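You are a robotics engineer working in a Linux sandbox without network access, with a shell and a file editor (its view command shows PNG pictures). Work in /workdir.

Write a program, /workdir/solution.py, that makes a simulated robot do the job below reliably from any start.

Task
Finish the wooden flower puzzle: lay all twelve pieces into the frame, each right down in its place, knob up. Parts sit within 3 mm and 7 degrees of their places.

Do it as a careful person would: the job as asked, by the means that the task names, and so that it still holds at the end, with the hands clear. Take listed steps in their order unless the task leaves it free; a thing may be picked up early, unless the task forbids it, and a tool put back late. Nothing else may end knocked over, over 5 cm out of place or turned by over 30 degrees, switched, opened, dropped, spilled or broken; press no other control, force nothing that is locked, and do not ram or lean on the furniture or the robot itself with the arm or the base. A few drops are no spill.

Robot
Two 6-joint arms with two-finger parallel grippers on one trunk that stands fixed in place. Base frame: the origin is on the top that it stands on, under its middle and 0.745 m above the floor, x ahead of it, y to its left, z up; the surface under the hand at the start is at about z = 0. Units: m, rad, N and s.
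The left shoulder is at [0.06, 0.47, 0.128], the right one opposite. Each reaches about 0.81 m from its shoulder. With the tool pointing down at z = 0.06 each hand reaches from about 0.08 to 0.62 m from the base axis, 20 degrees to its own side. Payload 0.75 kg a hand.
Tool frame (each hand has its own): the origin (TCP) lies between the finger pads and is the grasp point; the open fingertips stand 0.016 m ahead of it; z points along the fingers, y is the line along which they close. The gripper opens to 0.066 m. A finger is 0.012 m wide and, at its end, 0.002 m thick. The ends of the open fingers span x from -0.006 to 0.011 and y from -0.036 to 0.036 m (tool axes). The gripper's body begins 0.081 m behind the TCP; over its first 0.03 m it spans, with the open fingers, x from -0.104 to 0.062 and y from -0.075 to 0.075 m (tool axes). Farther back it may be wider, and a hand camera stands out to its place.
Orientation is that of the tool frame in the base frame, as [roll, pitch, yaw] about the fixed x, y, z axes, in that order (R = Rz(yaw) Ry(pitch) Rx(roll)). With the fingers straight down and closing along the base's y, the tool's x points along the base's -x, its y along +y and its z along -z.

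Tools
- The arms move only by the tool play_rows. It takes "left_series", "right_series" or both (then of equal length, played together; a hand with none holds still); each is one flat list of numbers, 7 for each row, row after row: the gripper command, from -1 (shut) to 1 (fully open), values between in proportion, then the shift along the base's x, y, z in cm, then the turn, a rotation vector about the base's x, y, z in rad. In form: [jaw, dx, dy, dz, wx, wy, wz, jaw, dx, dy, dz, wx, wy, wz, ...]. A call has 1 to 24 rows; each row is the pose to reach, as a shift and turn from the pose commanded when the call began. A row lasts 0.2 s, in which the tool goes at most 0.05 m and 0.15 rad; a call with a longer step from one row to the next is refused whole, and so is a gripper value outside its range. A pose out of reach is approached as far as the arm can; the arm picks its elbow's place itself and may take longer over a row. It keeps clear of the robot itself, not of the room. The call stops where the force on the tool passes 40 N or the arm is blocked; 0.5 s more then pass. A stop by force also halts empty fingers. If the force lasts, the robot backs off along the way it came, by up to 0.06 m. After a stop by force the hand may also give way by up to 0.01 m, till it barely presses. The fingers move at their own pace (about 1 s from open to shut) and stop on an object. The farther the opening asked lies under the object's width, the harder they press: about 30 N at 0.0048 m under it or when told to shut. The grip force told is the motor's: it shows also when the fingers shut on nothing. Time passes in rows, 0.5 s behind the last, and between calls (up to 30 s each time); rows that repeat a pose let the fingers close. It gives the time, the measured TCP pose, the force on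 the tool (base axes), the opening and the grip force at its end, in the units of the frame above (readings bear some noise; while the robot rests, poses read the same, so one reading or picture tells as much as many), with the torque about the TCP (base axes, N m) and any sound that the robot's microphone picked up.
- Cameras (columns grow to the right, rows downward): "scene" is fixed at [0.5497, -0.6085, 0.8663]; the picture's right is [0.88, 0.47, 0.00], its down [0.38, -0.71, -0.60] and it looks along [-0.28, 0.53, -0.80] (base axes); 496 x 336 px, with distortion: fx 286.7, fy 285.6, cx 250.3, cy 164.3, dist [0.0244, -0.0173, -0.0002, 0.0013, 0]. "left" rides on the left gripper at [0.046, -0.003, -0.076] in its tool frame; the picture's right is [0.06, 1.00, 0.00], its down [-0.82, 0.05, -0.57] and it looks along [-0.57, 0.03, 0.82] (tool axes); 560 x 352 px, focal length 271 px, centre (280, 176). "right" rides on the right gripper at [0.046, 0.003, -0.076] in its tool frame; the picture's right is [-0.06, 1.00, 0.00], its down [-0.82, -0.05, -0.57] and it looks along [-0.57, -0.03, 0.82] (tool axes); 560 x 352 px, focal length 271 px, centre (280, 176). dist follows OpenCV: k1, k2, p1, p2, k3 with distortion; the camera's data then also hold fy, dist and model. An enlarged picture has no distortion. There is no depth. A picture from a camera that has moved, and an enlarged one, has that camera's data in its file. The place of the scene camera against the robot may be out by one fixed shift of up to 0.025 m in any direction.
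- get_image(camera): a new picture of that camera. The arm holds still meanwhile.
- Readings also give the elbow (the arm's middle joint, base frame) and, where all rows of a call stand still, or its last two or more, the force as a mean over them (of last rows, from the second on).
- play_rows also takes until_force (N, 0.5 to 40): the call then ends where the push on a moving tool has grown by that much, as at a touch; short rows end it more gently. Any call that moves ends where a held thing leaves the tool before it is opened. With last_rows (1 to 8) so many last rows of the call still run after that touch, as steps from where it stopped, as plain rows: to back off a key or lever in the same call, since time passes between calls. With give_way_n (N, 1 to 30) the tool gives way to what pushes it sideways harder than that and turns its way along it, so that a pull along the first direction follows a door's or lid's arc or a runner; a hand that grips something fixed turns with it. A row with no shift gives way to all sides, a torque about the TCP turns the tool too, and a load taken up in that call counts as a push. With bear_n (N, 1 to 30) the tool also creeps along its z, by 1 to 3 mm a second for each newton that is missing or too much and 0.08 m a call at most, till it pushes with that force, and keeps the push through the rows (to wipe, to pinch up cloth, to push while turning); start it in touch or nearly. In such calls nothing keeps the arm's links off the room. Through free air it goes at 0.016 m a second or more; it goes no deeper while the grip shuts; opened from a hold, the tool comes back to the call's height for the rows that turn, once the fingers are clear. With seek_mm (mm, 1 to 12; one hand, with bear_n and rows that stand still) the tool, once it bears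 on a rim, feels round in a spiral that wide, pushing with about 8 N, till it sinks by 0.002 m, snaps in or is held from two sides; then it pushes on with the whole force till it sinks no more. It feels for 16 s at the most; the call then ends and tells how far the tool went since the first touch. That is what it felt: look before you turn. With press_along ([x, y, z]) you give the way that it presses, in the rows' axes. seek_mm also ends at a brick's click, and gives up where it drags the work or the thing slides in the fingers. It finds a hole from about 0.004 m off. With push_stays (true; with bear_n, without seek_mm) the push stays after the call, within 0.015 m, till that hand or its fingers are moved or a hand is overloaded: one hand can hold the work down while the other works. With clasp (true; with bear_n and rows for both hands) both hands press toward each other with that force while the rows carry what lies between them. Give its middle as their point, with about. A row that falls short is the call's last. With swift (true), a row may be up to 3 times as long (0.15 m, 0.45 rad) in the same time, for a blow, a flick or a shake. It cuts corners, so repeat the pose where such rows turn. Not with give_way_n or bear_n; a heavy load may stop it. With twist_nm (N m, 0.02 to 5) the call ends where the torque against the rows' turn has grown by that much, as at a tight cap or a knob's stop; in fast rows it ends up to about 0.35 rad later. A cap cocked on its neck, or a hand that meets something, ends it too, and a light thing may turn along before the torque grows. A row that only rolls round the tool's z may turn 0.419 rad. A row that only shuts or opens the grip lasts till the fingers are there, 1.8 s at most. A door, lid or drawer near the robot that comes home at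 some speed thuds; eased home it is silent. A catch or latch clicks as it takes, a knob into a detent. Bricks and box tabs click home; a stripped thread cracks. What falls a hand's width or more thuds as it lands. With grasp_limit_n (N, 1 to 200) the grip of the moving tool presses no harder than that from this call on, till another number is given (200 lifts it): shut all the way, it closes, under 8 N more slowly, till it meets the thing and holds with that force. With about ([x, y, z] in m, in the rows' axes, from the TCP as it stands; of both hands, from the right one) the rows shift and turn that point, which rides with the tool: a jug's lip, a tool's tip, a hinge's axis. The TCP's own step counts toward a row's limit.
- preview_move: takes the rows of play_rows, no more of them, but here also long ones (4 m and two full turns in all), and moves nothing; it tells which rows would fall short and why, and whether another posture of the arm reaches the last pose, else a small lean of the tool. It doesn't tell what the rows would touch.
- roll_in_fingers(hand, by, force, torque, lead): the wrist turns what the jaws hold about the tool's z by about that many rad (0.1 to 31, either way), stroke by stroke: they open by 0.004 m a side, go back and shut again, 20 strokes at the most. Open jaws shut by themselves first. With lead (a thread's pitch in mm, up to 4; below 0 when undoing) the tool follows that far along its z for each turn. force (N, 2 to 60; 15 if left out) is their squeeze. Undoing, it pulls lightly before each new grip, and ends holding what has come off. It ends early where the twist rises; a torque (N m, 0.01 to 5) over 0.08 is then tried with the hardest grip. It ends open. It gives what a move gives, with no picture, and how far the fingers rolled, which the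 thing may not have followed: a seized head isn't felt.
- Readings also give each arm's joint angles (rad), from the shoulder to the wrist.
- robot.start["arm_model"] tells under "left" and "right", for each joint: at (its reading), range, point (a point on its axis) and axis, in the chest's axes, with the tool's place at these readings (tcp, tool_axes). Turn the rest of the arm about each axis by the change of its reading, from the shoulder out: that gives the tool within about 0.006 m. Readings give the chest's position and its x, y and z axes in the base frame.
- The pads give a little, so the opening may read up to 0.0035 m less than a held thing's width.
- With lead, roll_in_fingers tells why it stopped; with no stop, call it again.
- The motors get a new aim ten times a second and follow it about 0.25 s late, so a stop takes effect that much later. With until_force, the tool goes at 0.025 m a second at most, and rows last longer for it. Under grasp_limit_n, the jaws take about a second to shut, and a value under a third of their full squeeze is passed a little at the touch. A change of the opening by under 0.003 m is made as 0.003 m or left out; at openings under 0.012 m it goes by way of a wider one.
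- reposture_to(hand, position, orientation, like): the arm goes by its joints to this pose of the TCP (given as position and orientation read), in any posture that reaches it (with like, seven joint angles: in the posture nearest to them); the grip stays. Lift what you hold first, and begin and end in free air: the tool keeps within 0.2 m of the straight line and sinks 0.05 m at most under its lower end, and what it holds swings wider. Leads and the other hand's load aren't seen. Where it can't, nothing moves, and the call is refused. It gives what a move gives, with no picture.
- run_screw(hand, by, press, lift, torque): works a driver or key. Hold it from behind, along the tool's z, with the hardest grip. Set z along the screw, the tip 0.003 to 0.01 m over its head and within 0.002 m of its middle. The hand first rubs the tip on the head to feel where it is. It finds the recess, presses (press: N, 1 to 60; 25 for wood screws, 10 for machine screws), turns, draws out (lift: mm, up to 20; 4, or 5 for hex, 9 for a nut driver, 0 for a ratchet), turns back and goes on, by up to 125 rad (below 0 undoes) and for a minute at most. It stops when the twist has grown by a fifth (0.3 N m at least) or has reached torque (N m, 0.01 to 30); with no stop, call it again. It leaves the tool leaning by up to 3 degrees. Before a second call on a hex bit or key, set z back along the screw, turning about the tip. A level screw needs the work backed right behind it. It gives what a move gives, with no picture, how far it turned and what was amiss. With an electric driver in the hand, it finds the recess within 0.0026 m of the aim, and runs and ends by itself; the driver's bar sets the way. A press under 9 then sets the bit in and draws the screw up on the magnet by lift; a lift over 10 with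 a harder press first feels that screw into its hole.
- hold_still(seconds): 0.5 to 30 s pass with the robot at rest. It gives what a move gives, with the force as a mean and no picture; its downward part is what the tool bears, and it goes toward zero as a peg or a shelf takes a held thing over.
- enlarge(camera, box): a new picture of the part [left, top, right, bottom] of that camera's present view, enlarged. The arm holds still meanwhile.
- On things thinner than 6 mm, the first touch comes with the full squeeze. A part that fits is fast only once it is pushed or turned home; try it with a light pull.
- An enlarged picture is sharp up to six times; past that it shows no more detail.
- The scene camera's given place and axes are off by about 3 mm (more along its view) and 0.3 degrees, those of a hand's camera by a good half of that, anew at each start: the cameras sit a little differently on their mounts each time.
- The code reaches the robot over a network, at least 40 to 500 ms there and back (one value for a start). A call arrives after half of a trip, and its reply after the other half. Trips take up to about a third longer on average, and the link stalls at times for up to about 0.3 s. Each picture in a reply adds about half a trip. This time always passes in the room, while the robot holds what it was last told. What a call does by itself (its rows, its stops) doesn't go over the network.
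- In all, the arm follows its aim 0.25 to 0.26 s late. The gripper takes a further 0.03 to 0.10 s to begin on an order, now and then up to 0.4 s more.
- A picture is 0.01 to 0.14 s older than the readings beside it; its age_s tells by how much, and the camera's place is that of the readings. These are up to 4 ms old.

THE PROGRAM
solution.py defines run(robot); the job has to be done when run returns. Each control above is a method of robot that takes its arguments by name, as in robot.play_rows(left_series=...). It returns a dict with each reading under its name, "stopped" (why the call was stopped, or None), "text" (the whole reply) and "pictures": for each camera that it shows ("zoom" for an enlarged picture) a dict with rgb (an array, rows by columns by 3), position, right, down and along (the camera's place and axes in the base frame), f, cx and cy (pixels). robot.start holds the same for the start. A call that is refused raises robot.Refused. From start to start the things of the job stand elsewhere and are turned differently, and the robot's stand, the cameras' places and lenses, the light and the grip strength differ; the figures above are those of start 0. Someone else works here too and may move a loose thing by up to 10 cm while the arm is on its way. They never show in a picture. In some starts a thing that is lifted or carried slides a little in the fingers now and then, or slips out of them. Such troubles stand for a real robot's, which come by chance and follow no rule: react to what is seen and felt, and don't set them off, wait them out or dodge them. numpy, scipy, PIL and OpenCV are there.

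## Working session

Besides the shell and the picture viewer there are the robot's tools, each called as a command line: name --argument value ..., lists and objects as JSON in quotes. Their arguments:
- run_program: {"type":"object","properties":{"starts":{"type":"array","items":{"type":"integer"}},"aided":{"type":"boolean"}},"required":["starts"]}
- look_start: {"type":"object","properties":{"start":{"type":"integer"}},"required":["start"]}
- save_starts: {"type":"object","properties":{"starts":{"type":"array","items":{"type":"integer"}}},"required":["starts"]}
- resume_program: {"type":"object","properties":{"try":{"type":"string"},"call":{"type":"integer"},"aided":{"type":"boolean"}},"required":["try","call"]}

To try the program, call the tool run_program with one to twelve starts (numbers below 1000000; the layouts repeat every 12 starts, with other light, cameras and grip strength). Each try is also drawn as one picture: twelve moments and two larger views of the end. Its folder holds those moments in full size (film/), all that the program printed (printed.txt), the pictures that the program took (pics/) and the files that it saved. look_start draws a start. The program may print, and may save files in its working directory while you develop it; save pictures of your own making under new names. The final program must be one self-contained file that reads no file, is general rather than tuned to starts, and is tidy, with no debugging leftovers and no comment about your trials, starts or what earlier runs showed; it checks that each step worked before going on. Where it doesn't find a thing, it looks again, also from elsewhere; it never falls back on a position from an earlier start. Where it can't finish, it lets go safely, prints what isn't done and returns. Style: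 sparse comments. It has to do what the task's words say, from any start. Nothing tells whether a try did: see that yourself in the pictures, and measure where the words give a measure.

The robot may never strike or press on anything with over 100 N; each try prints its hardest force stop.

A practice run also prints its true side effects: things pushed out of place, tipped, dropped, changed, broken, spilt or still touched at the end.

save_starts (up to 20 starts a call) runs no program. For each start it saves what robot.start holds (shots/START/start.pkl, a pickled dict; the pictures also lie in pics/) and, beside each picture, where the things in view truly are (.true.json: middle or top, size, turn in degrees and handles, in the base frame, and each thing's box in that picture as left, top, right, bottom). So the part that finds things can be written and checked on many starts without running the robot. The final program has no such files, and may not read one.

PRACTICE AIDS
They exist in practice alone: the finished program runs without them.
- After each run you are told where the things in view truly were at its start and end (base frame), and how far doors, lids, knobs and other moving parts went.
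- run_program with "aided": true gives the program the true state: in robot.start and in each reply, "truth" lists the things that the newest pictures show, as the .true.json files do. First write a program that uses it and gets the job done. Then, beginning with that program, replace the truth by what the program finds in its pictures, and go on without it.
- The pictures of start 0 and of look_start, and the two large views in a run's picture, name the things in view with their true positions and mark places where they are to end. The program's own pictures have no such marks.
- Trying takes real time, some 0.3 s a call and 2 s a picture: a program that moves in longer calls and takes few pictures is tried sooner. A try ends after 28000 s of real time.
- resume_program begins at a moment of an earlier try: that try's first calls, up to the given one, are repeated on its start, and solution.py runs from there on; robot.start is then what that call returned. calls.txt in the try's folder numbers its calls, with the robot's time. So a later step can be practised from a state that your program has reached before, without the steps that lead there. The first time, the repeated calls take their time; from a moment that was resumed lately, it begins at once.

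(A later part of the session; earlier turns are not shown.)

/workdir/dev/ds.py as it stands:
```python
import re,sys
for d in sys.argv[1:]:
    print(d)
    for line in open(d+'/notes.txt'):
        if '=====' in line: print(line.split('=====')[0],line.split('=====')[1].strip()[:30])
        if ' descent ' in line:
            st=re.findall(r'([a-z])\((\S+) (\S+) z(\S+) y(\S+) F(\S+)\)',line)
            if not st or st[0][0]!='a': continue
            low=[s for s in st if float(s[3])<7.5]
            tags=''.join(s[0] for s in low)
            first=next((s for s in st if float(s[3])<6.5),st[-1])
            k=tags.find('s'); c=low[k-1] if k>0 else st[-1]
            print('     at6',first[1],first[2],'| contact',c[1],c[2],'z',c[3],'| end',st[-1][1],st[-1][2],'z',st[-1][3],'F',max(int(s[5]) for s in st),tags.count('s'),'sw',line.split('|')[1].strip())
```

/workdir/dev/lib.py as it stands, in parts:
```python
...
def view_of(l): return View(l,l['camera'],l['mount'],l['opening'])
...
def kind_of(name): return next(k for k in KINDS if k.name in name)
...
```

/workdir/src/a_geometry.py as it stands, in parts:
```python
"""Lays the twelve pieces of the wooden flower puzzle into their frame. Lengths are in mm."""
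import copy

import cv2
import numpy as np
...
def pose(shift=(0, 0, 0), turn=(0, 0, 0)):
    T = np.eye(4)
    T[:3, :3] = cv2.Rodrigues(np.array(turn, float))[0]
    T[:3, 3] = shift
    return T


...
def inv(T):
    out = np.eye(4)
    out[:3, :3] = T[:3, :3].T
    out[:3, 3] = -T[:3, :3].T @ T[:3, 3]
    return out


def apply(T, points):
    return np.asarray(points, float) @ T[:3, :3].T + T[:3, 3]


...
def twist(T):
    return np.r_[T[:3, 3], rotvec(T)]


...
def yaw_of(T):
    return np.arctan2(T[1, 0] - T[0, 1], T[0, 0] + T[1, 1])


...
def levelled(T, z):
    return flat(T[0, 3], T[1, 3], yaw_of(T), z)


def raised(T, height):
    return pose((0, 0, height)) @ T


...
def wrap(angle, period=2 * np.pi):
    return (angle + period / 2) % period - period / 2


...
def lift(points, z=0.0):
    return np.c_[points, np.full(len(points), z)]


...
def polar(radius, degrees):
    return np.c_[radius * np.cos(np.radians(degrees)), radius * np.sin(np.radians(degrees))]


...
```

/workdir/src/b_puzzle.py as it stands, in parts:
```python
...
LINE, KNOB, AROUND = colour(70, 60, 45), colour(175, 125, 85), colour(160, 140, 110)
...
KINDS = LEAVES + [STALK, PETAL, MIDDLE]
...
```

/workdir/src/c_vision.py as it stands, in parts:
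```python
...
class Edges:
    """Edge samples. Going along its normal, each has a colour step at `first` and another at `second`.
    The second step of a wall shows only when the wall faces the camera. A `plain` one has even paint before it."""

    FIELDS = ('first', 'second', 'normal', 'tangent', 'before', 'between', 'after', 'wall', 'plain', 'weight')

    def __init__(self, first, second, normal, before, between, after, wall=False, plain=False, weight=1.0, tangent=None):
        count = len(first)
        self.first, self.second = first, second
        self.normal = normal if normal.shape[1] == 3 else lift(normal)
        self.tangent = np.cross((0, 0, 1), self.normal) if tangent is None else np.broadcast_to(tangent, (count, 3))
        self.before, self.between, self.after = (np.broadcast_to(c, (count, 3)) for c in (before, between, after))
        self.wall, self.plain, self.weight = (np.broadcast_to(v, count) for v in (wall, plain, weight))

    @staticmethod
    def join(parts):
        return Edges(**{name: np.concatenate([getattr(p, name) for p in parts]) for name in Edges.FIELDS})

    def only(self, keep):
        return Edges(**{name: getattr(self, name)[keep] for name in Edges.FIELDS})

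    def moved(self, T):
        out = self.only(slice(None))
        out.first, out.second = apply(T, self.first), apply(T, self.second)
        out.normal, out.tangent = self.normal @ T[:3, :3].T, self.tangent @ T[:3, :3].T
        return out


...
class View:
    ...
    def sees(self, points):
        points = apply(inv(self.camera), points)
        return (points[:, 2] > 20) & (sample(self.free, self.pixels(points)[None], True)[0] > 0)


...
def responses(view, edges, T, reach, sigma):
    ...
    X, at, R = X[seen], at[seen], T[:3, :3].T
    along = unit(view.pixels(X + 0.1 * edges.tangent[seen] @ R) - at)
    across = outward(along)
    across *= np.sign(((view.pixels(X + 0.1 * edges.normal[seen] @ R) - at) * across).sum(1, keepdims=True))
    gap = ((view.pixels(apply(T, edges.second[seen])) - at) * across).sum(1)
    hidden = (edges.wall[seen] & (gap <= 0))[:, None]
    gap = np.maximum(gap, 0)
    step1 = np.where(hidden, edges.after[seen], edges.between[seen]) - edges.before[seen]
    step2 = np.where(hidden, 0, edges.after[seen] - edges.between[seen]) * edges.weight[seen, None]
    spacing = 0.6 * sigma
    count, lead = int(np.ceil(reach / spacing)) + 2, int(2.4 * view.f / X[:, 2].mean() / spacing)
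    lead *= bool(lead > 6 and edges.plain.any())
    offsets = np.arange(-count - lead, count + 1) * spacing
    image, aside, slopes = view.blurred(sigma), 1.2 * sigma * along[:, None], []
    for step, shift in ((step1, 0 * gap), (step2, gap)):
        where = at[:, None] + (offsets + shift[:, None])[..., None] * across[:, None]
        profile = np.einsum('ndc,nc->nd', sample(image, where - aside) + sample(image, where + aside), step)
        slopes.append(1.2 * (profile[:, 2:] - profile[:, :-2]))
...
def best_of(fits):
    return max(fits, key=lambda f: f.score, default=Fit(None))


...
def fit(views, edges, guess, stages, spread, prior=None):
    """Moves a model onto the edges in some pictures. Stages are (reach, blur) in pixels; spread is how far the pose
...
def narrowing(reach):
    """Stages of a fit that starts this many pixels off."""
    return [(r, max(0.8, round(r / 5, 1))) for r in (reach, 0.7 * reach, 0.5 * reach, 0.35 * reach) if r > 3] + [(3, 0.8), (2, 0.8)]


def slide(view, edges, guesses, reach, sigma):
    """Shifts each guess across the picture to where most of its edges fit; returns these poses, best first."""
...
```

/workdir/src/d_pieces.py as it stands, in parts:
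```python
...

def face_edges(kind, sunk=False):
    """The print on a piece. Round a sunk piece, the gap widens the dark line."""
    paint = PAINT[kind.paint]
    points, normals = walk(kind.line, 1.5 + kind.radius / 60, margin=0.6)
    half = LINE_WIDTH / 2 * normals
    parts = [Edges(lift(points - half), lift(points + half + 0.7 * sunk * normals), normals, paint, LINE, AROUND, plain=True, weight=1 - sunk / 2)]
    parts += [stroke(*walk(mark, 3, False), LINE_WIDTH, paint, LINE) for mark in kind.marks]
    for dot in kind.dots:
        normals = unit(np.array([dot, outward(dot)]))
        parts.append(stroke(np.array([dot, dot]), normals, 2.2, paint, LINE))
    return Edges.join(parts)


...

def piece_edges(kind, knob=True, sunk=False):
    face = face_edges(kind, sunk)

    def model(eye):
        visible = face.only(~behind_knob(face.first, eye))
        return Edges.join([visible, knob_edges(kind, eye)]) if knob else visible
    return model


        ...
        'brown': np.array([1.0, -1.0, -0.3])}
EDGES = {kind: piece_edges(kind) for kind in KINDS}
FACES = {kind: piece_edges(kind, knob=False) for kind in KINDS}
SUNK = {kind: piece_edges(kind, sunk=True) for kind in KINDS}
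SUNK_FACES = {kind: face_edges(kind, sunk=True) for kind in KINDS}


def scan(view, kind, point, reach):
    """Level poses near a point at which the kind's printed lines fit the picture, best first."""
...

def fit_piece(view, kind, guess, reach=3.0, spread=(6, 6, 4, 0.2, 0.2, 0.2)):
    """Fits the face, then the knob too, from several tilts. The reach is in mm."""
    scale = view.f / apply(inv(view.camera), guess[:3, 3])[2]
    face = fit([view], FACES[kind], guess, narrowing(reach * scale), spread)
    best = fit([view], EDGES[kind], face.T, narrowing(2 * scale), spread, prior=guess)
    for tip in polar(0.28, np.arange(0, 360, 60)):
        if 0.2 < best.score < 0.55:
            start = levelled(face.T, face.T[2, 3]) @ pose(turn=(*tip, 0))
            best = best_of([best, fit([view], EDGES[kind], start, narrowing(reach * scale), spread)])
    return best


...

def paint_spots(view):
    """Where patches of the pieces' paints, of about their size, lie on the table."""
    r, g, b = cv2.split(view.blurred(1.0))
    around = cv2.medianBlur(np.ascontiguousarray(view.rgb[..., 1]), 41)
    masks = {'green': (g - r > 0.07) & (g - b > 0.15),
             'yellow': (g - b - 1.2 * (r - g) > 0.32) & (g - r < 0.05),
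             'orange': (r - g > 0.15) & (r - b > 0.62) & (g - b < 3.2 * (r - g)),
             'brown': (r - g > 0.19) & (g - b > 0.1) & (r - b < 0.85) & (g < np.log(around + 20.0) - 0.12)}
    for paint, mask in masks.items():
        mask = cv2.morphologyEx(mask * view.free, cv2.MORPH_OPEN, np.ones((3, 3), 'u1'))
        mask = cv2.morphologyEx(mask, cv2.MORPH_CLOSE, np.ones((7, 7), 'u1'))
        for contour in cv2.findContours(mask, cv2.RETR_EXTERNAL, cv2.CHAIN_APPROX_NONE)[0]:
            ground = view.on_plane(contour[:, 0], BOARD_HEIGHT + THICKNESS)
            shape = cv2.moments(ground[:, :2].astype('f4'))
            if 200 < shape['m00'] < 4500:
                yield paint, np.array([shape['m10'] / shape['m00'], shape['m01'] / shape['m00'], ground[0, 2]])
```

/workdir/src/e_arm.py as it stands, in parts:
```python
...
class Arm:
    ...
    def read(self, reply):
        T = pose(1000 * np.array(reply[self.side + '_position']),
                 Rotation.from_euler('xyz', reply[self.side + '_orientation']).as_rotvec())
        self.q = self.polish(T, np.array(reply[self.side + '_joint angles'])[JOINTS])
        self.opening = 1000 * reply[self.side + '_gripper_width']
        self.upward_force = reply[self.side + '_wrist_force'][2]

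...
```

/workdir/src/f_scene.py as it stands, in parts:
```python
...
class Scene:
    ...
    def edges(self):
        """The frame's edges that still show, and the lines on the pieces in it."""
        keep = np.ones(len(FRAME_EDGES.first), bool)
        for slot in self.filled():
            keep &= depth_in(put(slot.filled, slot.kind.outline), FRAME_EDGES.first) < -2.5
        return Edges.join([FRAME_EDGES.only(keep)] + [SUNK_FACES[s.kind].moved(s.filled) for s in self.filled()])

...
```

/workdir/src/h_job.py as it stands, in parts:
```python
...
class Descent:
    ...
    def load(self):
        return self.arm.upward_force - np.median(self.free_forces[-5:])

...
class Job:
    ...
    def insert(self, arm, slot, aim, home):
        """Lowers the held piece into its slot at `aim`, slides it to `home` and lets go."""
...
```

```bash
cd /workdir && cut -c1-900 runs/017_start1/notes.txt | head -90
```

```text
[1 8s] search 0.84 618
[6 30s] sighted right 6 0.5 [346.5  -5.1  18. ] [  0.1   0.2   2.8  28.    9.4 -49.2]
[7 38s] search 0.56 697
[12 68s] sighted left 6 0.49 [353.3  -9.   18. ] [ 22.    0.6   1.6 -42.4 -21.8  -3.1]
[13 77s] search 0.84 614
[13 77s] sighted right 7 0.55 [353.1  -9.2  18. ] [-13.5   0.1   1.9  27.8  10.5 -46.2]
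[19 97s] survey [('petal', 0.31, [271.0, -484.0]), ('long leaf', 0.78, [482.0, -267.0]), ('petal', 0.71, [466.0, -390.0]), ('middle', 0.7, [370.0, -330.0]), ('petal', 0.69, [335.0, -444.0]), ('broad leaf', 0.72, [243.0, -384.0]), ('petal', 0.73, [224.0, -281.0])]
[25 116s] survey [('petal', 0.31, [271.0, -484.0]), ('long leaf', 0.78, [482.0, -267.0]), ('petal', 0.71, [466.0, -390.0]), ('middle', 0.7, [370.0, -330.0]), ('petal', 0.69, [335.0, -444.0]), ('broad leaf', 0.72, [243.0, -384.0]), ('petal', 0.73, [224.0, -281.0]), ('petal', 0.63, [459.0, 186.0]), ('petal', 0.63, [355.0, 238.0]), ('stalk', 0.7, [442.0, 308.0]), ('large leaf', 0.69, [361.0, 346.0]), ('small leaf', 0.55, [283.0, 247.0])]
[27 121s] inspect large leaf 0.65 139 [  0.5  -0.1  -0.5 -17.   13.2  -0.5]
[27 121s] ===== large leaf 0 left 0.0 50.0 [240.   0.]
[28 127s] pick 32 0.64 133 [-0.4 -0.2 -0.2 -1.7  5.3  2.3] [-0.3 -1.5  1.3 -1.9  1.9  2.1]
[29 130s] pick 0 0.61 109 [ 0.3  0.3 -0.   3.4 -2.2 -1.7] [ 0.  -0.4  0.6 -1.   3.8 -2.8]
[29 134s] aim [0. 0. 0. 0. 0. 0.] 0.5
[30 141s] held 0.51 71 change [  0.3   0.6  -0.2 -17.9   8.8  -7.4] knob [ 3.8 -0.   8.8] axis [12.1 -2.5]
[31 141s] track 0.65 155 [-0.4  0.4 -0.2  0.8  1.9 -0.8]
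[32 151s] track 0.58 131 [ 0.   0.3 -0.1 -0.8 -1.2  0.4]
[32 160s] descent a(1.5 -0.5 z25.5 y-2 F1) a(0.1 -0.6 z21.5 y-3 F0) a(-0.0 -0.5 z19.7 y-3 F1) a(-0.1 -0.5 z18.4 y-1 F1) a(0.6 -0.3 z17.5 y-1 F2) a(-0.4 -0.1 z15.6 y-2 F2) a(0.7 0.6 z15.1 y-4 F3) a(0.6 0.6 z13.4 y-4 F2) p(-0.6 -0.2 z10.0 y2 F2) p(-0.7 -0.6 z9.7 y2 F1) p(-0.3 0.2 z9.1 y4 F2) p(-0.6 0.2 z6.0 y2 F1) p(-0.7 0.2 z6.0 y2 F4) p(-0.4 0.2 z5.9 y2 F3) p(2.1 -0.8 z5.0 y-0 F3) p(2.0 -0.5 z4.5 y-1 F4) p(0.9 -0.6 z2.8 y1 F5) p(0.9 -0.6 z2.6 y1 F4) p(1.1 -0.6 z1.5 y0 F6) | tilt [-12.2 -15.1]
[32 162s] descent e(1.2 -0.5 z1.3 y0 F4) e(1.1 -0.6 z1.2 y0 F2) | tilt [-12.2 -15.1]
[33 171s] track 0.61 565 [ 0.  -0.4  0.2  0.5 -0.   0.3]
[34 173s] track 0.54 487 [ 0.6 -0.5  0.4 -3.9 -1.9  1.8]
[34 173s] check! large leaf False 0.73 0.41 262 [  0.4  -0.1  -0.2 -20.9   6.    2.7]
[36 183s] inspect large leaf 0.43 122 [ -1.8   0.3   3.   -9.5 -11.4   7.8]
[36 183s] ===== large leaf 0 right 0.0 50.0 [225.   0.]
[37 189s] pick 32 0.4 134 [ 0.1  0.9 -0.  -9.8 -4.6  8.5] [ 0.9 -0.6 -1.9 12.5 -3.7  4.1]
[38 191s] pick 0 0.33 118 [  0.9   0.5  -0.  -32.9  73.3 -35. ] [ 2.4 -0.5 -0.5  9.3  0.8  1.6]
[38 196s] aim [0. 0. 0. 0. 0. 0.] 0.5
[39 197s] held 0.55 69 change [ -0.2  -0.4  -2.2  44.7 -30.2  18.4] knob [1.5 0.3 8.6] axis [-57.   15.2]
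[40 197s] track 0.74 145 [-0.5  0.3 -0.6  3.8  0.   0.9]
[41 208s] track 0.61 114 [-0.4 -0.4 -0.8  1.2  1.6 -0.2]
[41 228s] descent a(0.8 -1.6 z28.3 y5 F1) a(1.2 0.1 z26.3 y4 F3) a(0.2 0.1 z25.0 y4 F2) a(0.3 0.2 z23.8 y4 F2) a(-0.1 0.1 z23.0 y-4 F2) a(0.2 0.4 z21.2 y-4 F1) a(0.4 0.1 z20.4 y-4 F3) a(-0.1 0.1 z17.7 y-6 F4) a(-0.7 -0.0 z15.9 y5 F3) a(0.1 0.2 z12.9 y4 F3) p(-1.7 1.3 z9.2 y3 F1) p(-0.4 1.1 z6.9 y0 F1) p(-0.2 1.1 z6.8 y0 F2) p(0.0 1.1 z6.7 y-4 F3) p(0.1 1.1 z6.8 y-5 F5) p(0.4 1.6 z6.7 y-7 F4) p(0.3 1.6 z6.3 y-10 F6) s(0.3 1.7 z6.2 y-8 F5) s(-0.1 2.1 z4.4 y-8 F7) s(-0.1 2.1 z4.4 y-8 F3) s(-0.1 2.1 z4.4 y-8 F4) s(-0.1 2.2 z4.3 y-8 F5) s(-0.1 2.3 z4.4 y-8 F6) s(-0.1 2.3 z4.4 y-8 F6) s(0.2 2.1 z4.8 y-7 F7) s(0.4 2.1 z4.8 y-7 F8) s(0.5 2.1 z4.8 y-7 F8) s(0.5 2.1 z4.8 y-7 F10) s(0.5 2.1 z4.8 y-7 F10) s(0.5 2.2 z4.8 y-8 F12) s(0.5 2.2 z4.6 y-8 F9) s(0.5 2.2 z4.6 y-8 F10) s(0.5 2.1 z4.6 y-8 F10) | tilt [ 6.2 14.8]
[42 229s] held 0.51 67 change [ -0.4  -0.5  -0.1 -83.9  53.    7.6] knob [2.2 0.1 8.7] axis [39.4 -8.5]
[43 229s] track 0.71 140 [ 0.4  0.6  1.  -3.4 -2.6 -1. ]
[44 240s] track 0.71 123 [-0.4 -0.  -0.2  1.5  1.2  0.2]
[44 264s] descent a(1.3 -1.3 z31.6 y1 F0) a(0.8 -0.8 z28.2 y1 F1) a(1.7 -0.4 z28.0 y-0 F2) a(1.1 -0.1 z24.5 y1 F2) a(-1.4 0.5 z22.5 y1 F1) a(-1.0 0.5 z20.4 y1 F1) a(-0.6 0.6 z18.8 y1 F1) a(0.4 0.3 z17.4 y1 F2) a(0.8 0.3 z14.8 y1 F3) p(0.7 0.3 z13.5 y2 F2) p(0.5 0.3 z12.6 y2 F3) p(0.4 0.2 z11.5 y2 F2) p(0.7 0.2 z10.0 y2 F2) p(-0.4 0.0 z7.8 y2 F2) p(-0.6 0.0 z7.5 y2 F2) p(0.2 -0.1 z7.1 y2 F2) p(0.2 -0.1 z6.6 y2 F4) p(0.2 0.1 z6.1 y2 F5) p(0.3 0.5 z5.7 y2 F5) p(0.1 1.6 z4.1 y-0 F5) p(-0.0 1.8 z3.7 y-0 F9) s(-0.0 1.8 z3.7 y-0 F7) s(-0.0 1.8 z3.7 y-0 F7) s(-0.1 1.7 z3.7 y-0 F8) s(-0.1 1.8 z3.7 y-1 F8) s(-0.1 1.8 z3.6 y-1 F8) s(0.5 1.5 z3.8 y-1 F10)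 s(1.3 1.8 z3.8 y-1 F9) s(1.3 1.8 z3.9 y-1 F8) s(1.4 1.8 z3.9 y-1 F10) s(1.4 1.7 z3.9 y-1 F12) s(1.4 1.7 z3.8 y-1 F11) s(1.5 1.7 z3.8 y-0 F12) s(1.5 1.7 z3.8 y-0 F11) s(1.5 1.7 z3.7 y-0 F11) s(1.5 1.7 z3.7 y-0 F10) s(1.5 1.7 z3.7 y-0 F9) s(0.1 1.2 z
[44 266s] descent e(0.1 1.2 z0.9 y1 F3) e(0.1 1.2 z1.0 y1 F2) | tilt [10.1 -7.1]
[45 272s] track 0.57 318 [ 0.  -0.2  0.2 -0.5 -1.   3.3]
[46 273s] track 0.7 472 [-0.2 -0.  -0.1 -0.3  2.3  0. ]
[46 273s] check! large leaf True 0.67 0.58 230 [ 0.5 -0.3 -0.1 -3.5  5.7  6.7]
[48 278s] inspect long leaf 0.74 119 [-1.3 -0.1  0.2  0.5 40.6 -8.6]
[48 278s] ===== long leaf 1 right 0.56 50.0 [60.  20.6]
[49 285s] pick 32 0.63 123 [-0.   0.3  0.2  0.5  1.6  0.3] [-0.4  1.5  1.8  8.7  0.1 -2. ]
[50 288s] pick 0 0.48 91 [-0.  -0.3  0.3 -1.4  4.   3.5] [ 1.1  2.1  0.1  5.4  0.2 -2. ]
[50 293s] aim [0. 0. 0. 0. 0. 0.] 0.5
[51 298s] held 0.61 48 change [-0.5 -0.4 -0.3  9.5  7.3 18.1] knob [3.5 0.1 8.4] axis [-346.1  -11. ]
[52 298s] track 0.82 106 [ 0.2 -0.6 -0.2  1.7 -0.7  1.1]
[53 306s] track 0.73 105 [-0.2 -0.1  0.1 -1.3  0.3  0.9]
[53 321s] descent a(1.6 2.8 z26.9 y-4 F2) a(0.7 -0.4 z22.6 y-2 F2) a(0.3 -0.6 z20.6 y-3 F2) a(-0.1 -0.7 z17.7 y-4 F2) a(-0.3 -0.6 z15.4 y1 F2) a(0.6 -0.5 z15.4 y-0 F2) a(-0.2 -0.6 z12.5 y1 F2) p(-0.1 -0.5 z11.2 y2 F2) p(-0.8 1.1 z8.4 y3 F2) p(-1.8 -0.1 z6.9 y2 F-1) p(-0.4 0.4 z7.2 y2 F1) p(1.5 -0.5 z7.2 y-1 F2) p(1.4 -0.3 z4.8 y-2 F5) p(1.6 -0.2 z4.8 y-2 F7) s(1.5 -0.2 z4.8 y-4 F6) s(1.2 -0.1 z4.7 y-4 F4) s(-0.3 0.7 z3.4 y-1 F3) p(-0.3 0.8 z3.4 y-2 F3) p(-0.3 0.8 z3.4 y-2 F4) p(-0.2 0.9 z3.4 y-2 F4) p(-0.3 0.7 z3.0 y-2 F3) p(-0.3 0.9 z1.5 y-2 F3) p(-0.1 0.8 z-0.2 y-6 F3) p(-0.1 0.7 z-0.2 y-4 F6) | tilt [23.5 -4.9]
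[53 323s] descent e(-0.1 0.7 z-0.2 y-4 F5) e(-0.1 0.7 z-0.2 y-4 F2) e(-0.6 0.7 z-0.2 y-5 F0) | tilt [21.7 -3.6]
[54 328s] track 0.63 182 [-1.7  0.1 -0.2 -8.2 -7.  -4.9]
[55 330s] track 0.69 235 [-0.4  0.5  1.4 -6.5 -1.  -5.1]
[55 330s] check! long leaf True 0.86 0.6 229 [  0.1  -0.9   0.1 -24.8  12.8   0. ]
[57 335s] inspect broad leaf 0.57 116 [-0.1 -0.8 -0.6  6.7 13.3 -0.1]
[57 335s] ===== broad leaf 2 right 0.22 50.0 [270.  -13.8]
[58 346s] pick 32 0.5 106 [ 0.1 -0.9 -0.5 -7.1  0.3 -1.4] [ 1.5  1.3  0.3 -7.1 -0.   5.2]
[59 351s] pick 0 0.46 93 [-0.1  0.1 -0.  -0.1 -0.4  1. ] [ 3.9  1.4 -2.1 -6.6 12.  -2. ]
[59 358s] aim [0. 0. 0. 0. 0. 0.] 0.5
[60 362s] held 0.5 38 change [ 0.2  2.4  1.2 10.4 23.2  4. ] knob [5.6 0.5 6.6] axis [225.7  20. ]
[61 362s] track 0.61 184 [ 1.9 -0.8 -0.9 13.   7.8  9.8]
[62 368s] track 0.58 171 [-0.2  0.  -0.1 -0.1  0.5 -0.1]
[62 405s] descent a(0.9 2.3 z15.8 y-9 F-1) a(0.2 0.0 z14.5 y1 F-1) a(0.1 0.0 z12.9 y2 F0) a(0.3 -0.1 z11.7 y2 F0) p(1.0 0.2 z8.8 y1 F-0) p(0.3 0.1 z6.8 y0 F-1) p(0.5 0.1 z6.7 y1 F0) p(0.2 0.1 z7.0 y1 F-2) p(0.0 0.0 z7.1 y1 F-1) p(0.0 0.0 z7.1 y1 F0) p(0.4 -0.1 z7.2 y1 F1) p(0.8 -0.1 z7.2 y1 F1) p(1.2 0.1 z5.9 y1 F1) p(0.9 0.2 z3.9 y2 F1) p(0.9 0.2 z3.4 y0 F1) p(0.8 0.4 z3.0 y0 F-0) p(0.8 0.4 z3.0 y1 F2) p(0.8 0.4 z2.8 y1 F2) p(0.8 0.4 z2.7 y1 F2) p(0.8 0.5 z2.2 y1 F6) s(0.9 0.4 z1.9 y1 F6) s(0.9 0.4 z1.9 y1 F6) s(0.9 0.4 z2.0 y-0 F5) s(0.9 0.5 z2.0 y-1 F4) s(0.8 0.5 z2.2 y-2 F3) s(-0.3 0.4 z2.4 y-2 F4) s(-1.1 0.6 z2.2 y-2 F4) s(-1.1 0.5 z2.2 y-2 F4) s(-2.0 0.3 z2.3 y-2 F1) s(-2.8 0.3 z2.3 y-1 F0) s(-2.8 0.3 z2.2 y-1 F2) s(-2.7 0.3 z2.1 y-1 F5) s(-2.7 0.3 z2.1 y-1 F4) s(-2.1 0.1 z1.7 y-0 F6) s(-1.7 0.1 z1.7 y1 F6) s(-1.6 0.0 z1.7 y1 F6) s(-1.6 -0.0 z1.7 y2 F6) s(-1.5 0.0 z1.8 y4 F7) s(-1.
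[62 409s] descent e(0.6 -0.1 z1.5 y1 F4) e(0.5 -0.1 z1.5 y1 F3) e(0.2 -0.1 z1.5 y1 F2) e(-0.3 -0.2 z1.7 y2 F2) | tilt [13.6 -3.7]
[63 417s] track 0.67 352 [-1.1 -1.  -0.1  1.3 -1.2  3. ]
[64 419s] track 0.62 270 [-0.7 -0.1 -0.1  0.8  3.4  1.8]
[64 419s] check! broad leaf True 1.0 0.6 219 [-0.2 -0.2 -0.1 -8.5 12.5  1.2]
[66 428s] inspect small leaf 0.57 93 [ 2.9 -2.2 -5.2 44.4 31.  14.6]
[66 428s] ===== small leaf 3 left 0.06 50.0 [210.   -6.9]
[67 434s] pick 32 0.64 93 [-0.4 -0.  -0.7 -9.8  2.3 -2.4] [-1.   0.5  1.5 -5.4  5.1 -2.4]
[68 438s] pick 0 0.62 86 [ 0.4 -0.1  0.1  4.7 -2.4  0.4] [-0.  -0.4  0.3  0.7 -0.7 -6.3]
[68 442s] aim [0. 0. 0. 0. 0. 0.] 0.5
[69 445s] held 0.43 38 change [  0.6   0.4   0.2 -14.9  -6.   -8.2] knob [ 3.5 -0.3  8.1] axis [118.1 -13. ]
[70 445s] track 0.61 176 [ 0.5  0.2  0.1 -0.6 -1.3 -2.3]
[71 451s] track 0.53 150 [-0.   0.1 -0.1 -1.1  1.8  0.4]
[71 465s] descent a(0.8 -0.4 z21.5 y2 F0) a(1.3 0.5 z21.0 y-0 F0) a(0.4 0.7 z16.9 y-1 F0) a(-0.3 0.6 z14.1 y1 F0) p(-0.3 0.7 z14.0 y0 F-2) p(1.0 -1.2 z12.9 y-2 F-0) p(0.4 0.8 z11.5 y-0 F1) p(-0.6 -0.7 z9.6 y-1 F0) p(-0.5 -0.8 z9.6 y-2 F0) p(0.6 1.1 z9.4 y1 F1) p(-0.3 0.3 z8.2 y-0 F0) p(-0.4 0.2 z8.1 y-0 F1) p(0.1 -1.0 z6.8 y-2 F1) p(0.1 -1.4 z6.3 y-2 F-0) p(0.7 0.1 z4.6 y1 F0) p(0.7 0.0 z4.1 y1 F1) p(0.5 0.0 z1.9 y0 F1) p(0.4 -0.0 z1.6 y1 F2) p(0.5 -0.1 z1.0 y1 F2) p(0.5 -0.1 z1.0 y2 F4) | tilt [ -9.9 -13.7]
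[71 466s] descent e(0.5 -0.1 z1.0 y2 F1) e(0.5 -0.1 z1.0 y2 F-1) | tilt [-10.1 -12.7]
[72 476s] track 0.61 402 [-0.2 -0.1  0.3  1.9 -2.   0.3]
[73 478s] track 0.61 360 [ 0.   0.5 -0.  -1.  -2.3  0.9]
[73 478s] check! small leaf False 1.0 0.36 172 [ -0.   -0.2  -0.6  57.  -41.9  -9.9]
[75 487s] inspect small leaf 0.37 91 [ -0.8  -1.1   4.7 -15.7 -16.9  15.7]
[77 491s] inspect broad leaf 0.3 112 [  -3.2    4.6  -23.4  -24.2 -465.8  -46.8]
[79 496s] inspect small leaf 0.36 92 [ -1.   -0.1   3.  -23.6 -18.6   4.4]
[80 500s] SETBACK the small leaf is not where it was
[82 504s] inspect small leaf 0.38 88 [  -0.1   -0.2   -2.6 -111.7   14.7   -2.2]
[84 508s] inspect small leaf 0.33 91 [  0.7  -0.5  -5.6 -51.6  12.1  22.4]
[86 513s] inspect small leaf 0.36 92 [ -0.5   0.9  -7.2 -58.8   0.6   4.3]
[87 516s] SETBACK the small leaf is not where it was
[89 521s] inspect small leaf 0.37 91 [ -0.    0.2  -5.6 -46.4  30.6  12.7]
[91 524s] inspect small leaf 0.34 90 [  1.2  -0.8  -2.4 -27.6  24.8 -10.4]
[93 529s] inspect small leaf 0.35 92 [ -0.1   1.2  -7.1 -52.   31.    3.5]
[94 533s] SETBACK the small leaf is not where it was
[96 541s] inspect stalk 0.7 115 [  0.    0.9   0.1 -16.2 -17.8  -1.5]
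```

```bash
cd /workdir && cat dev/v3.py dev/v4.py; cat dev/x_tiny.py | head -60; python dev/ds.py runs/017_start0 runs/017_start1
```

```text
import sys;sys.path.insert(0,'dev')
import lib
from lib import *
def model(kind,w,wide,plain,knob=True):
    paint=PAINT[kind.paint]
    points, normals = walk(kind.line, 1.5 + kind.radius / 60, margin=0.6)
    half = LINE_WIDTH / 2 * normals
    parts = [Edges(lift(points - half), lift(points + half + wide * normals), normals, paint, LINE, AROUND, plain=plain, weight=w)]
    parts += [stroke(*walk(mark, 3, False), LINE_WIDTH, paint, LINE) for mark in kind.marks]
    for dot in kind.dots:
        normals = unit(np.array([dot, outward(dot)]))
        parts.append(stroke(np.array([dot, dot]), normals, 2.2, paint, LINE))
    face=Edges.join(parts)
    def m(eye):
        visible = face.only(~behind_knob(face.first, eye))
        return Edges.join([visible, knob_edges(kind, eye)]) if knob else visible
    return m
if __name__=='__main__':
  sets={'runs/017_start1':[(i,3) for i in (74,78,81,83,85,88,90,92)]+[(35,0)]+[(i,11) for i in (218,220,222,225,227,229,250,259,261,263)],'runs/017_start0':[(i,11) for i in (226,228,230,242,244,246)]}
  data=[]
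  for r,items in sets.items():
    LOG=pickle.load(open(r+'/log.pkl','rb'))[2]
    data+=[(i,view_of(LOG[i]),LOG[i]['frame'],Scene().slots[k]) for i,k in items]
  for cfg in ((1,0,False),(1,0,True),(.5,0,True),(0,0,True),(0,0,False)):
    rows=[]
    for i,v,frame,slot in data:
        m=model(slot.kind,*cfg);T0=frame@slot.place
        scale=v.f/apply(inv(v.camera),T0[:3,3])[2]
        g=slide(v,m,[T0],5*scale,max(.8,round(.3*scale,1)))[0]
        f=fit([v],m,g,narrowing(2*scale),(6,6,4,.2,.2,.2))
        rows.append((i,scale,f.score,*twist(inv(T0)@f.T)*K))
    rows=np.array(rows);print(cfg,'score',rows[:,2].mean().round(2),rows[:,2].min().round(2),'mean',rows[:,3:].mean(0),'sd',rows[:,3:].std(0))
    if cfg==(0,0,True): print(rows)
import sys;sys.path.insert(0,'dev')
from lib import *
from v3 import model
for r in ('runs/017_start0','runs/017_start1'):
    LOG=pickle.load(open(r+'/log.pkl','rb'))[2]
    print(r)
    for i,l in enumerate(LOG):
        if l['tag']=='measure_held':
            v=view_of(l);kind=kind_of(l['load']);n=LOG[i+1];T=l['tool']@n['held']
            res=[]
            for cfg in ((1,0,False),(1,0,True),(0,0,True)):
                f=fit([v],model(kind,*cfg,knob=False),l['tool']@l['held'] if np.linalg.norm(twist(inv(l['held'])@n['held'])*(1,1,1,20,20,20))<3.5 else T,narrowing(3*v.f/105),(3,3,3,.06,.06,.1));res.append(f)
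            print(i,kind.name[:6],'zoom %.1f'%v.zoom,np.round([f.score for f in res],2),difference(inv(l['tool'])@res[1].T,inv(l['tool'])@res[0].T)*K,difference(inv(l['tool'])@res[2].T,inv(l['tool'])@res[0].T)*K)

np.set_printoptions(precision=1,suppress=True,linewidth=250)
def run(robot):
    F=open('notes.txt','w')
    def note(*a): print(*a,file=F,flush=True)
    a=Arm(robot,'right')
    T=hand_pose((330,-100,160),1.0)
    a.move(T);a.settle(T,1)
    for wig in (0,0.012,0.03):
      note('WIGGLE',wig)
      for j,size,n in ((4,1.5,20),(4,-1.5,20),(3,1.5,20),(3,-1.5,20),(1,2.5,20),(1,-2.5,20)):
        q0=a.q.copy();out=[];p0=a.tool;P=[]
        for k in range(n):
            d=np.zeros(6);d[j]=size*1e-3
            c=a.command+d
            a.play([c+np.r_[0,0,0,0,0,wig*(-1)**k]]*(wig>0)+[c]);out.append((a.q-q0)*1e3)
        out=np.array(out);note(j,size,n,'end',out[-1]);note('  self ',out[:,j])
        note('  elbow',out[:,2]);note('  other',out[:,4 if j!=4 else 3])
runs/017_start0
[27 121s]  large leaf 0 left 0.0 50.0 [22
     at6 -0.2 -0.2 | contact 0.3 0.2 z 1.8 | end -1.5 0.2 z 1.0 F 9 14 sw tilt [-0.2 -0.7]
[36 182s]  long leaf 1 right 0.0 50.0 [0.
     at6 1.5 0.1 | contact 1.1 1.3 z 1.5 | end 1.1 1.3 z 1.5 F 5 0 sw tilt [16.1  8.1]
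[47 240s]  broad leaf 2 right 0.04 50.0 [
     at6 -0.4 0.2 | contact -0.6 0.0 z 5.6 | end 0.8 -0.0 z 3.3 F 12 15 sw tilt [1.5 6.4]
[56 296s]  small leaf 3 left 0.0 50.0 [0.
     at6 0.5 0.2 | contact 1.3 -0.3 z 1.9 | end 1.3 -0.4 z 1.3 F 8 7 sw tilt [-39.9 -19.9]
[65 356s]  stalk 4 left 0.08 50.0 [90.   
     at6 0.2 0.3 | contact 0.3 -0.3 z -0.0 | end 0.3 -0.3 z -0.0 F 6 0 sw tilt [-4.4  3.4]
[74 411s]  petal 10 left 0.15 50.0 [ 60. 
[77 428s]  petal 9 left 0.15 50.0 [240.  
[79 448s]  petal 8 left 0.15 50.0 [240.  
[81 468s]  petal 5 left 0.17 50.0 [ 45.  
     at6 0.1 -0.1 | contact 0.1 -0.1 z 0.8 | end 0.1 -0.1 z 0.8 F 7 0 sw tilt [-3.3  9.3]
[90 522s]  petal 6 left 0.06 50.0 [30.   
     at6 1.8 -0.5 | contact 0.2 -0.2 z 1.2 | end 0.2 -0.2 z 1.2 F 6 0 sw tilt [-6.5  3.1]
[99 585s]  petal 7 left 0.06 50.0 [315.  
     at6 0.5 -0.1 | contact 0.6 -0.1 z 4.8 | end -0.4 -0.6 z 1.0 F 7 1 sw tilt [-3.   1.1]
[112 663s]  petal 8 right 0.0 50.0 [15.  0
     at6 -0.9 -0.8 | contact -0.6 0.1 z 0.5 | end -0.6 0.1 z 0.5 F 6 0 sw tilt [ 0.1 -1.1]
[121 723s]  petal 9 right 0.0 50.0 [0. 0.]
     at6 -1.2 0.4 | contact -0.4 -0.1 z 0.7 | end -0.4 -0.1 z 0.7 F 5 0 sw tilt [3.3 7.3]
[130 776s]  petal 10 right 0.0 50.0 [0. 0.
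     at6 -1.1 -0.4 | contact -0.4 -0.0 z 5.3 | end -1.3 1.2 z 2.7 F 10 15 sw tilt [21.  -2.5]
[139 846s]  middle 11 right 0.0 50.0 [0. 0
     at6 -0.5 0.0 | contact -0.7 0.0 z 6.5 | end -0.0 0.1 z 6.2 F 11 28 sw tilt [ 0.5 -4. ]
     at6 -0.5 0.1 | contact -0.3 0.2 z 6.2 | end -1.8 0.4 z 4.8 F 13 18 sw tilt [-2.2  0.8]
     at6 -1.2 0.1 | contact 2.0 -0.6 z 7.4 | end -0.7 1.2 z 1.8 F 8 19 sw tilt [-4.4  4.2]
[154 978s]  middle 11 left 0.3 50.0 [300. 
     at6 0.0 -0.0 | contact 0.9 -0.5 z 3.4 | end 0.9 -0.5 z 3.4 F 9 0 sw tilt [-14.7  -5.4]
[179 1088s]  petal 7 right 0.06 50.0 [ 0.  
     at6 0.3 0.6 | contact 0.8 0.7 z 1.2 | end 0.8 0.7 z 1.2 F 5 0 sw tilt [8.  4.8]
[190 1150s]  middle 11 left 0.48 50.0 [300.
     at6 0.4 0.9 | contact -0.3 -0.7 z 0.7 | end -0.3 -0.7 z 0.7 F 6 0 sw tilt [-3.3  1.5]
[218 1274s]  petal 5 right 0.12 50.0 [270. 
     at6 0.6 0.0 | contact 1.3 0.0 z 5.9 | end -3.0 0.8 z 3.2 F 7 11 sw tilt [11.3 -8.7]
[231 1334s]  middle 11 right 0.32 50.0 [120
[234 1349s]  petal 10 right 0.17 50.0 [315.
     at6 -0.9 -0.1 | contact -0.9 0.1 z 5.6 | end -1.7 0.1 z 1.1 F 11 26 sw tilt [14.5 -3.4]
[247 1426s]  middle 11 right 0.29 50.0 [60.
runs/017_start1
[27 121s]  large leaf 0 left 0.0 50.0 [24
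     at6 -0.6 0.2 | contact 1.1 -0.6 z 1.5 | end 1.1 -0.6 z 1.5 F 6 0 sw tilt [-12.2 -15.1]
[36 183s]  large leaf 0 right 0.0 50.0 [2
     at6 0.3 1.6 | contact 0.3 1.6 z 6.3 | end 0.5 2.1 z 4.6 F 12 16 sw tilt [ 6.2 14.8]
     at6 0.2 0.1 | contact -0.0 1.8 z 3.7 | end 0.1 1.2 z 0.9 F 12 17 sw tilt [10.1 -7.1]
[48 278s]  long leaf 1 right 0.56 50.0 [6
     at6 1.4 -0.3 | contact 1.6 -0.2 z 4.8 | end -0.1 0.7 z -0.2 F 7 3 sw tilt [23.5 -4.9]
[57 335s]  broad leaf 2 right 0.22 50.0 [
     at6 1.2 0.1 | contact 0.8 0.5 z 2.2 | end 0.6 -0.1 z 1.4 F 11 28 sw tilt [18.1 -6.6]
[66 428s]  small leaf 3 left 0.06 50.0 [2
     at6 0.1 -1.4 | contact 0.5 -0.1 z 1.0 | end 0.5 -0.1 z 1.0 F 4 0 sw tilt [ -9.9 -13.7]
[96 541s]  stalk 4 left 0.0 50.0 [90.  0.
     at6 -0.7 0.1 | contact -0.3 -0.1 z 0.0 | end -0.3 -0.1 z 0.0 F 5 0 sw tilt [-11.5  -4.6]
[105 597s]  petal 7 left 0.65 50.0 [240.  
     at6 0.0 -0.2 | contact 1.5 0.2 z 1.0 | end 1.5 0.2 z 1.0 F 6 0 sw tilt [-17.2   9.6]
[114 675s]  petal 7 right 0.0 50.0 [225.  
     at6 -0.7 -0.3 | contact 0.6 0.1 z 2.1 | end -1.8 0.5 z 1.1 F 7 13 sw tilt [  6.3 -19. ]
[123 750s]  petal 7 right 0.11 50.0 [285. 
     at6 0.6 0.1 | contact 1.7 -0.1 z 0.8 | end 1.7 -0.1 z 0.8 F 8 0 sw tilt [10.8 -3.6]
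[132 806s]  petal 8 left 0.3 50.0 [ 30.  -
     at6 0.5 -0.9 | contact 1.3 -0.1 z 1.0 | end 1.3 -0.1 z 1.0 F 4 0 sw tilt [-17.4   0.6]
[141 876s]  petal 8 right 0.0 50.0 [0. 0.]
     at6 -3.1 0.4 | contact 0.8 0.3 z 4.6 | end 0.2 0.5 z 0.8 F 7 1 sw tilt [7.5 2. ]
[150 942s]  petal 6 right 0.0 50.0 [15.  0
     at6 0.8 0.7 | contact 0.8 0.7 z 5.5 | end -0.0 -0.4 z 1.6 F 6 1 sw tilt [-1.1 -7.6]
[159 995s]  petal 5 right 0.0 50.0 [0. 0.]
     at6 -0.4 0.2 | contact 0.6 0.1 z 0.9 | end 0.6 0.1 z 0.9 F 5 0 sw tilt [ 8.2 -6.8]
[168 1053s]  petal 9 right 0.0 50.0 [0. 0.]
     at6 -0.0 -0.6 | contact 0.5 0.2 z 0.3 | end 0.5 0.2 z 0.3 F 6 0 sw tilt [ 9.  10.4]
[195 1166s]  petal 10 left 1.97 0.0 [255.  
     at6 -0.2 -0.7 | contact -0.3 0.2 z -0.1 | end -0.3 0.2 z -0.1 F 7 0 sw tilt [-2.  -6.7]
[201 1232s]  petal 10 right 0.0 50.0 [75.  
     at6 -0.5 1.2 | contact 0.7 -0.3 z 0.3 | end 0.7 -0.3 z 0.3 F 8 0 sw tilt [ 4.1 -3.4]
[210 1289s]  middle 11 right 0.0 50.0 [0. 0
     at6 -0.0 -0.3 | contact 0.4 0.3 z 1.0 | end 0.4 0.3 z 1.0 F 8 0 sw tilt [  3.5 -14.3]
[251 1424s]  middle 11 right 0.1 50.0 [120.
     at6 -0.0 -0.1 | contact 0.4 -0.2 z 1.5 | end 0.4 -0.2 z 1.5 F 6 0 sw tilt [ 7.9 -6. ]
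```

View /workdir/runs/017_start1/film.png

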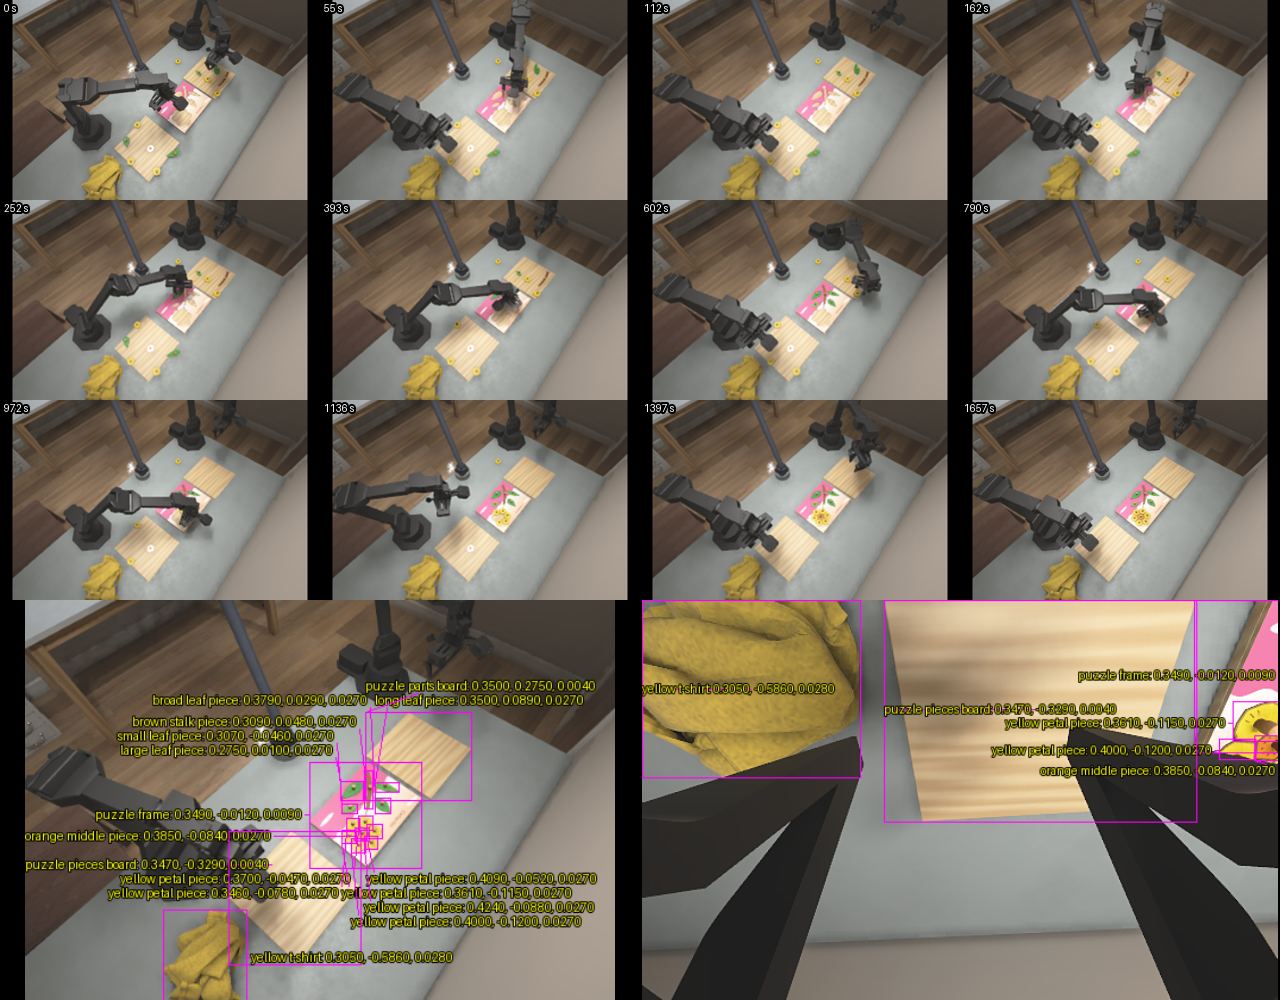

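```bash
cd /workdir && mkdir -p backup && cp -r src backup/src_a && python - <<'EOF'
import re
def sub(path, old, new):
    s=open(path).read()
    assert s.count(old)==1,(path,old,s.count(old))
    open(path,'w').write(s.replace(old,new))

sub('src/b_puzzle.py','''The second step of a wall shows only when the wall faces the camera. A `plain` one has even paint before it."""''',
'''The second step of a wall shows only when the wall faces the camera. A `plain` one has even paint before it,
    and its second step counts only while the two blur into one."""''')
sub('src/c_vision.py','''    step2 = np.where(hidden, 0, edges.after[seen] - edges.between[seen]) * edges.weight[seen, None]
''','''    step2 = np.where(hidden | (edges.plain[seen] & (gap > 3))[:, None], 0, edges.after[seen] - edges.between[seen])
    step2 = step2 * edges.weight[seen, None]
''')
sub('src/d_pieces.py','''    parts = [Edges(lift(points - half), lift(points + half + 0.7 * sunk * normals), normals, paint, LINE, AROUND, plain=True, weight=1 - sunk / 2)]
''','''    outer = points + half + 0.3 * sunk * normals
    parts = [Edges(lift(points - half), lift(outer), normals, paint, LINE, AROUND, plain=sunk, weight=1 - sunk / 2)]
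''')
sub('src/d_pieces.py','''def piece_edges(kind, knob=True, sunk=False):
    face = face_edges(kind, sunk)
''','''@cache
def piece_edges(kind, sunk=False, knob=True):
    face = face_edges(kind, sunk)
''')
sub('src/d_pieces.py','def face_edges(kind, sunk=False):','@cache\ndef face_edges(kind, sunk):')
sub('src/a_geometry.py','import copy\n','import copy\nfrom functools import cache\n')
sub('src/d_pieces.py','''EDGES = {kind: piece_edges(kind) for kind in KINDS}
FACES = {kind: piece_edges(kind, knob=False) for kind in KINDS}
SUNK = {kind: piece_edges(kind, sunk=True) for kind in KINDS}
SUNK_FACES = {kind: face_edges(kind, sunk=True) for kind in KINDS}
''','')
s=open('src/d_pieces.py').read()
a=s.index('def fit_piece');b=s.index('def paint_spots')
s=s[:a]+'''def fit_piece(view, kind, guess, sunk, reach=3.0, spread=(6, 6, 4, 0.2, 0.2, 0.2)):
    """Fits the face, then the knob too, from several tilts. The reach is in mm."""
    scale, whole = view.f / apply(inv(view.camera), guess[:3, 3])[2], piece_edges(kind, sunk)
    face = fit([view], piece_edges(kind, sunk, knob=False), guess, narrowing(reach * scale), spread)
    best = fit([view], whole, face.T, narrowing(2 * scale), spread, prior=guess)
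    for tip in polar(0.28, np.arange(0, 360, 60)):
        if 0.2 < best.score < 0.55:
            start = levelled(face.T, face.T[2, 3]) @ pose(turn=(*tip, 0))
            best = best_of([best, fit([view], whole, start, narrowing(reach * scale), spread)])
    return best


def fit_in_recess(view, kind, guess):
    """Fits a piece that may lie flat in its recess or lean on the rim."""
    scale, whole = view.f / apply(inv(view.camera), guess[:3, 3])[2], piece_edges(kind, True)
    leaning = [guess @ pose((0, 0, 2.7), (*tip, 0)) for tip in polar(0.14, np.arange(0, 360, 60))]
    starts = slide(view, whole, [guess, raised(guess, 6)] + leaning, 5 * scale, max(0.8, round(0.3 * scale, 1)))
    return best_of(fit([view], whole, T, narrowing(2 * scale), (6, 6, 4, 0.2, 0.2, 0.2)) for T in starts[:3])


def search_piece(view, kind, point, sunk, reach=14.0, tries=3):
    """The best fit of a kind at any turn, with its knob near a point."""
    found, starts = scan(view, kind, point, reach), []
    for score, T in found:
        apart = all(abs(wrap(yaw_of(T) - yaw_of(S), 2 * np.pi / kind.symmetry)) * kind.radius > 7 for S in starts)
        if apart and score > max(0.12, 0.8 * found[0][0]) and len(starts) < tries:
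            starts.append(T)
    return best_of(fit_piece(view, kind, T, sunk) for T in starts)


'''+s[b:]
open('src/d_pieces.py','w').write(s)
EOF
cat > dev/v7.py <<'EOF'
import sys;sys.path.insert(0,'dev')
from lib import *
sets={'runs/017_start1':[(i,3) for i in (74,78,81,83,85,88,90,92)]+[(35,0)]+[(i,11) for i in (218,220,222,225,227,229,250,259,261,263)],'runs/017_start0':[(i,11) for i in (226,228,230,242,244,246)]}
for r,items in sets.items():
    LOG=pickle.load(open(r+'/log.pkl','rb'))[2]
    for i,k in items:
        v=view_of(LOG[i]);slot=Scene().slots[k];T0=LOG[i]['frame']@slot.place
        t=time.time();f=fit_in_recess(v,slot.kind,T0);t=time.time()-t
        g=fit_piece(v,slot.kind,f.T@pose((1,-1,1),(.02,0,.02)),True)
        h=fit_piece(v,slot.kind,f.T@pose((1,-1,1),(.02,0,.02)),False)
        print(i,round(v.zoom,1),round(f.score,2),f.count,twist(inv(T0)@f.T)*K,'%.2fs'%t,round(g.score,2),round(h.score,2))
    for i,l in enumerate(LOG):
        if l['tag']=='inspect' and l['f']>300 and i<140:
            v=view_of(l);n=LOG[i+1]
            c=[(nm,T) for nm,T,t in n['loose'] if t==1.0 and v.sees(T[None,:3,3])[0]]
            if c:
                nm,T=c[-1];kind=kind_of(nm)
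                g=fit_piece(v,kind,T,True);h=fit_piece(v,kind,T,False)
                print('  loose',i,nm,round(g.score,2),round(h.score,2),twist(inv(h.T)@g.T)*K)
EOF
python dev/v7.py
```

```text
Traceback (most recent call last):
  File "<stdin>", line 7, in <module>
  File "<stdin>", line 4, in sub
AssertionError: ('src/b_puzzle.py', 'The second step of a wall shows only when the wall faces the camera. A `plain` one has even paint before it."""', 0)
Traceback (most recent call last):
  File "/workdir/dev/v7.py", line 8, in <module>
    t=time.time();f=fit_in_recess(v,slot.kind,T0);t=time.time()-t
                    ^^^^^^^^^^^^^
NameError: name 'fit_in_recess' is not defined
```

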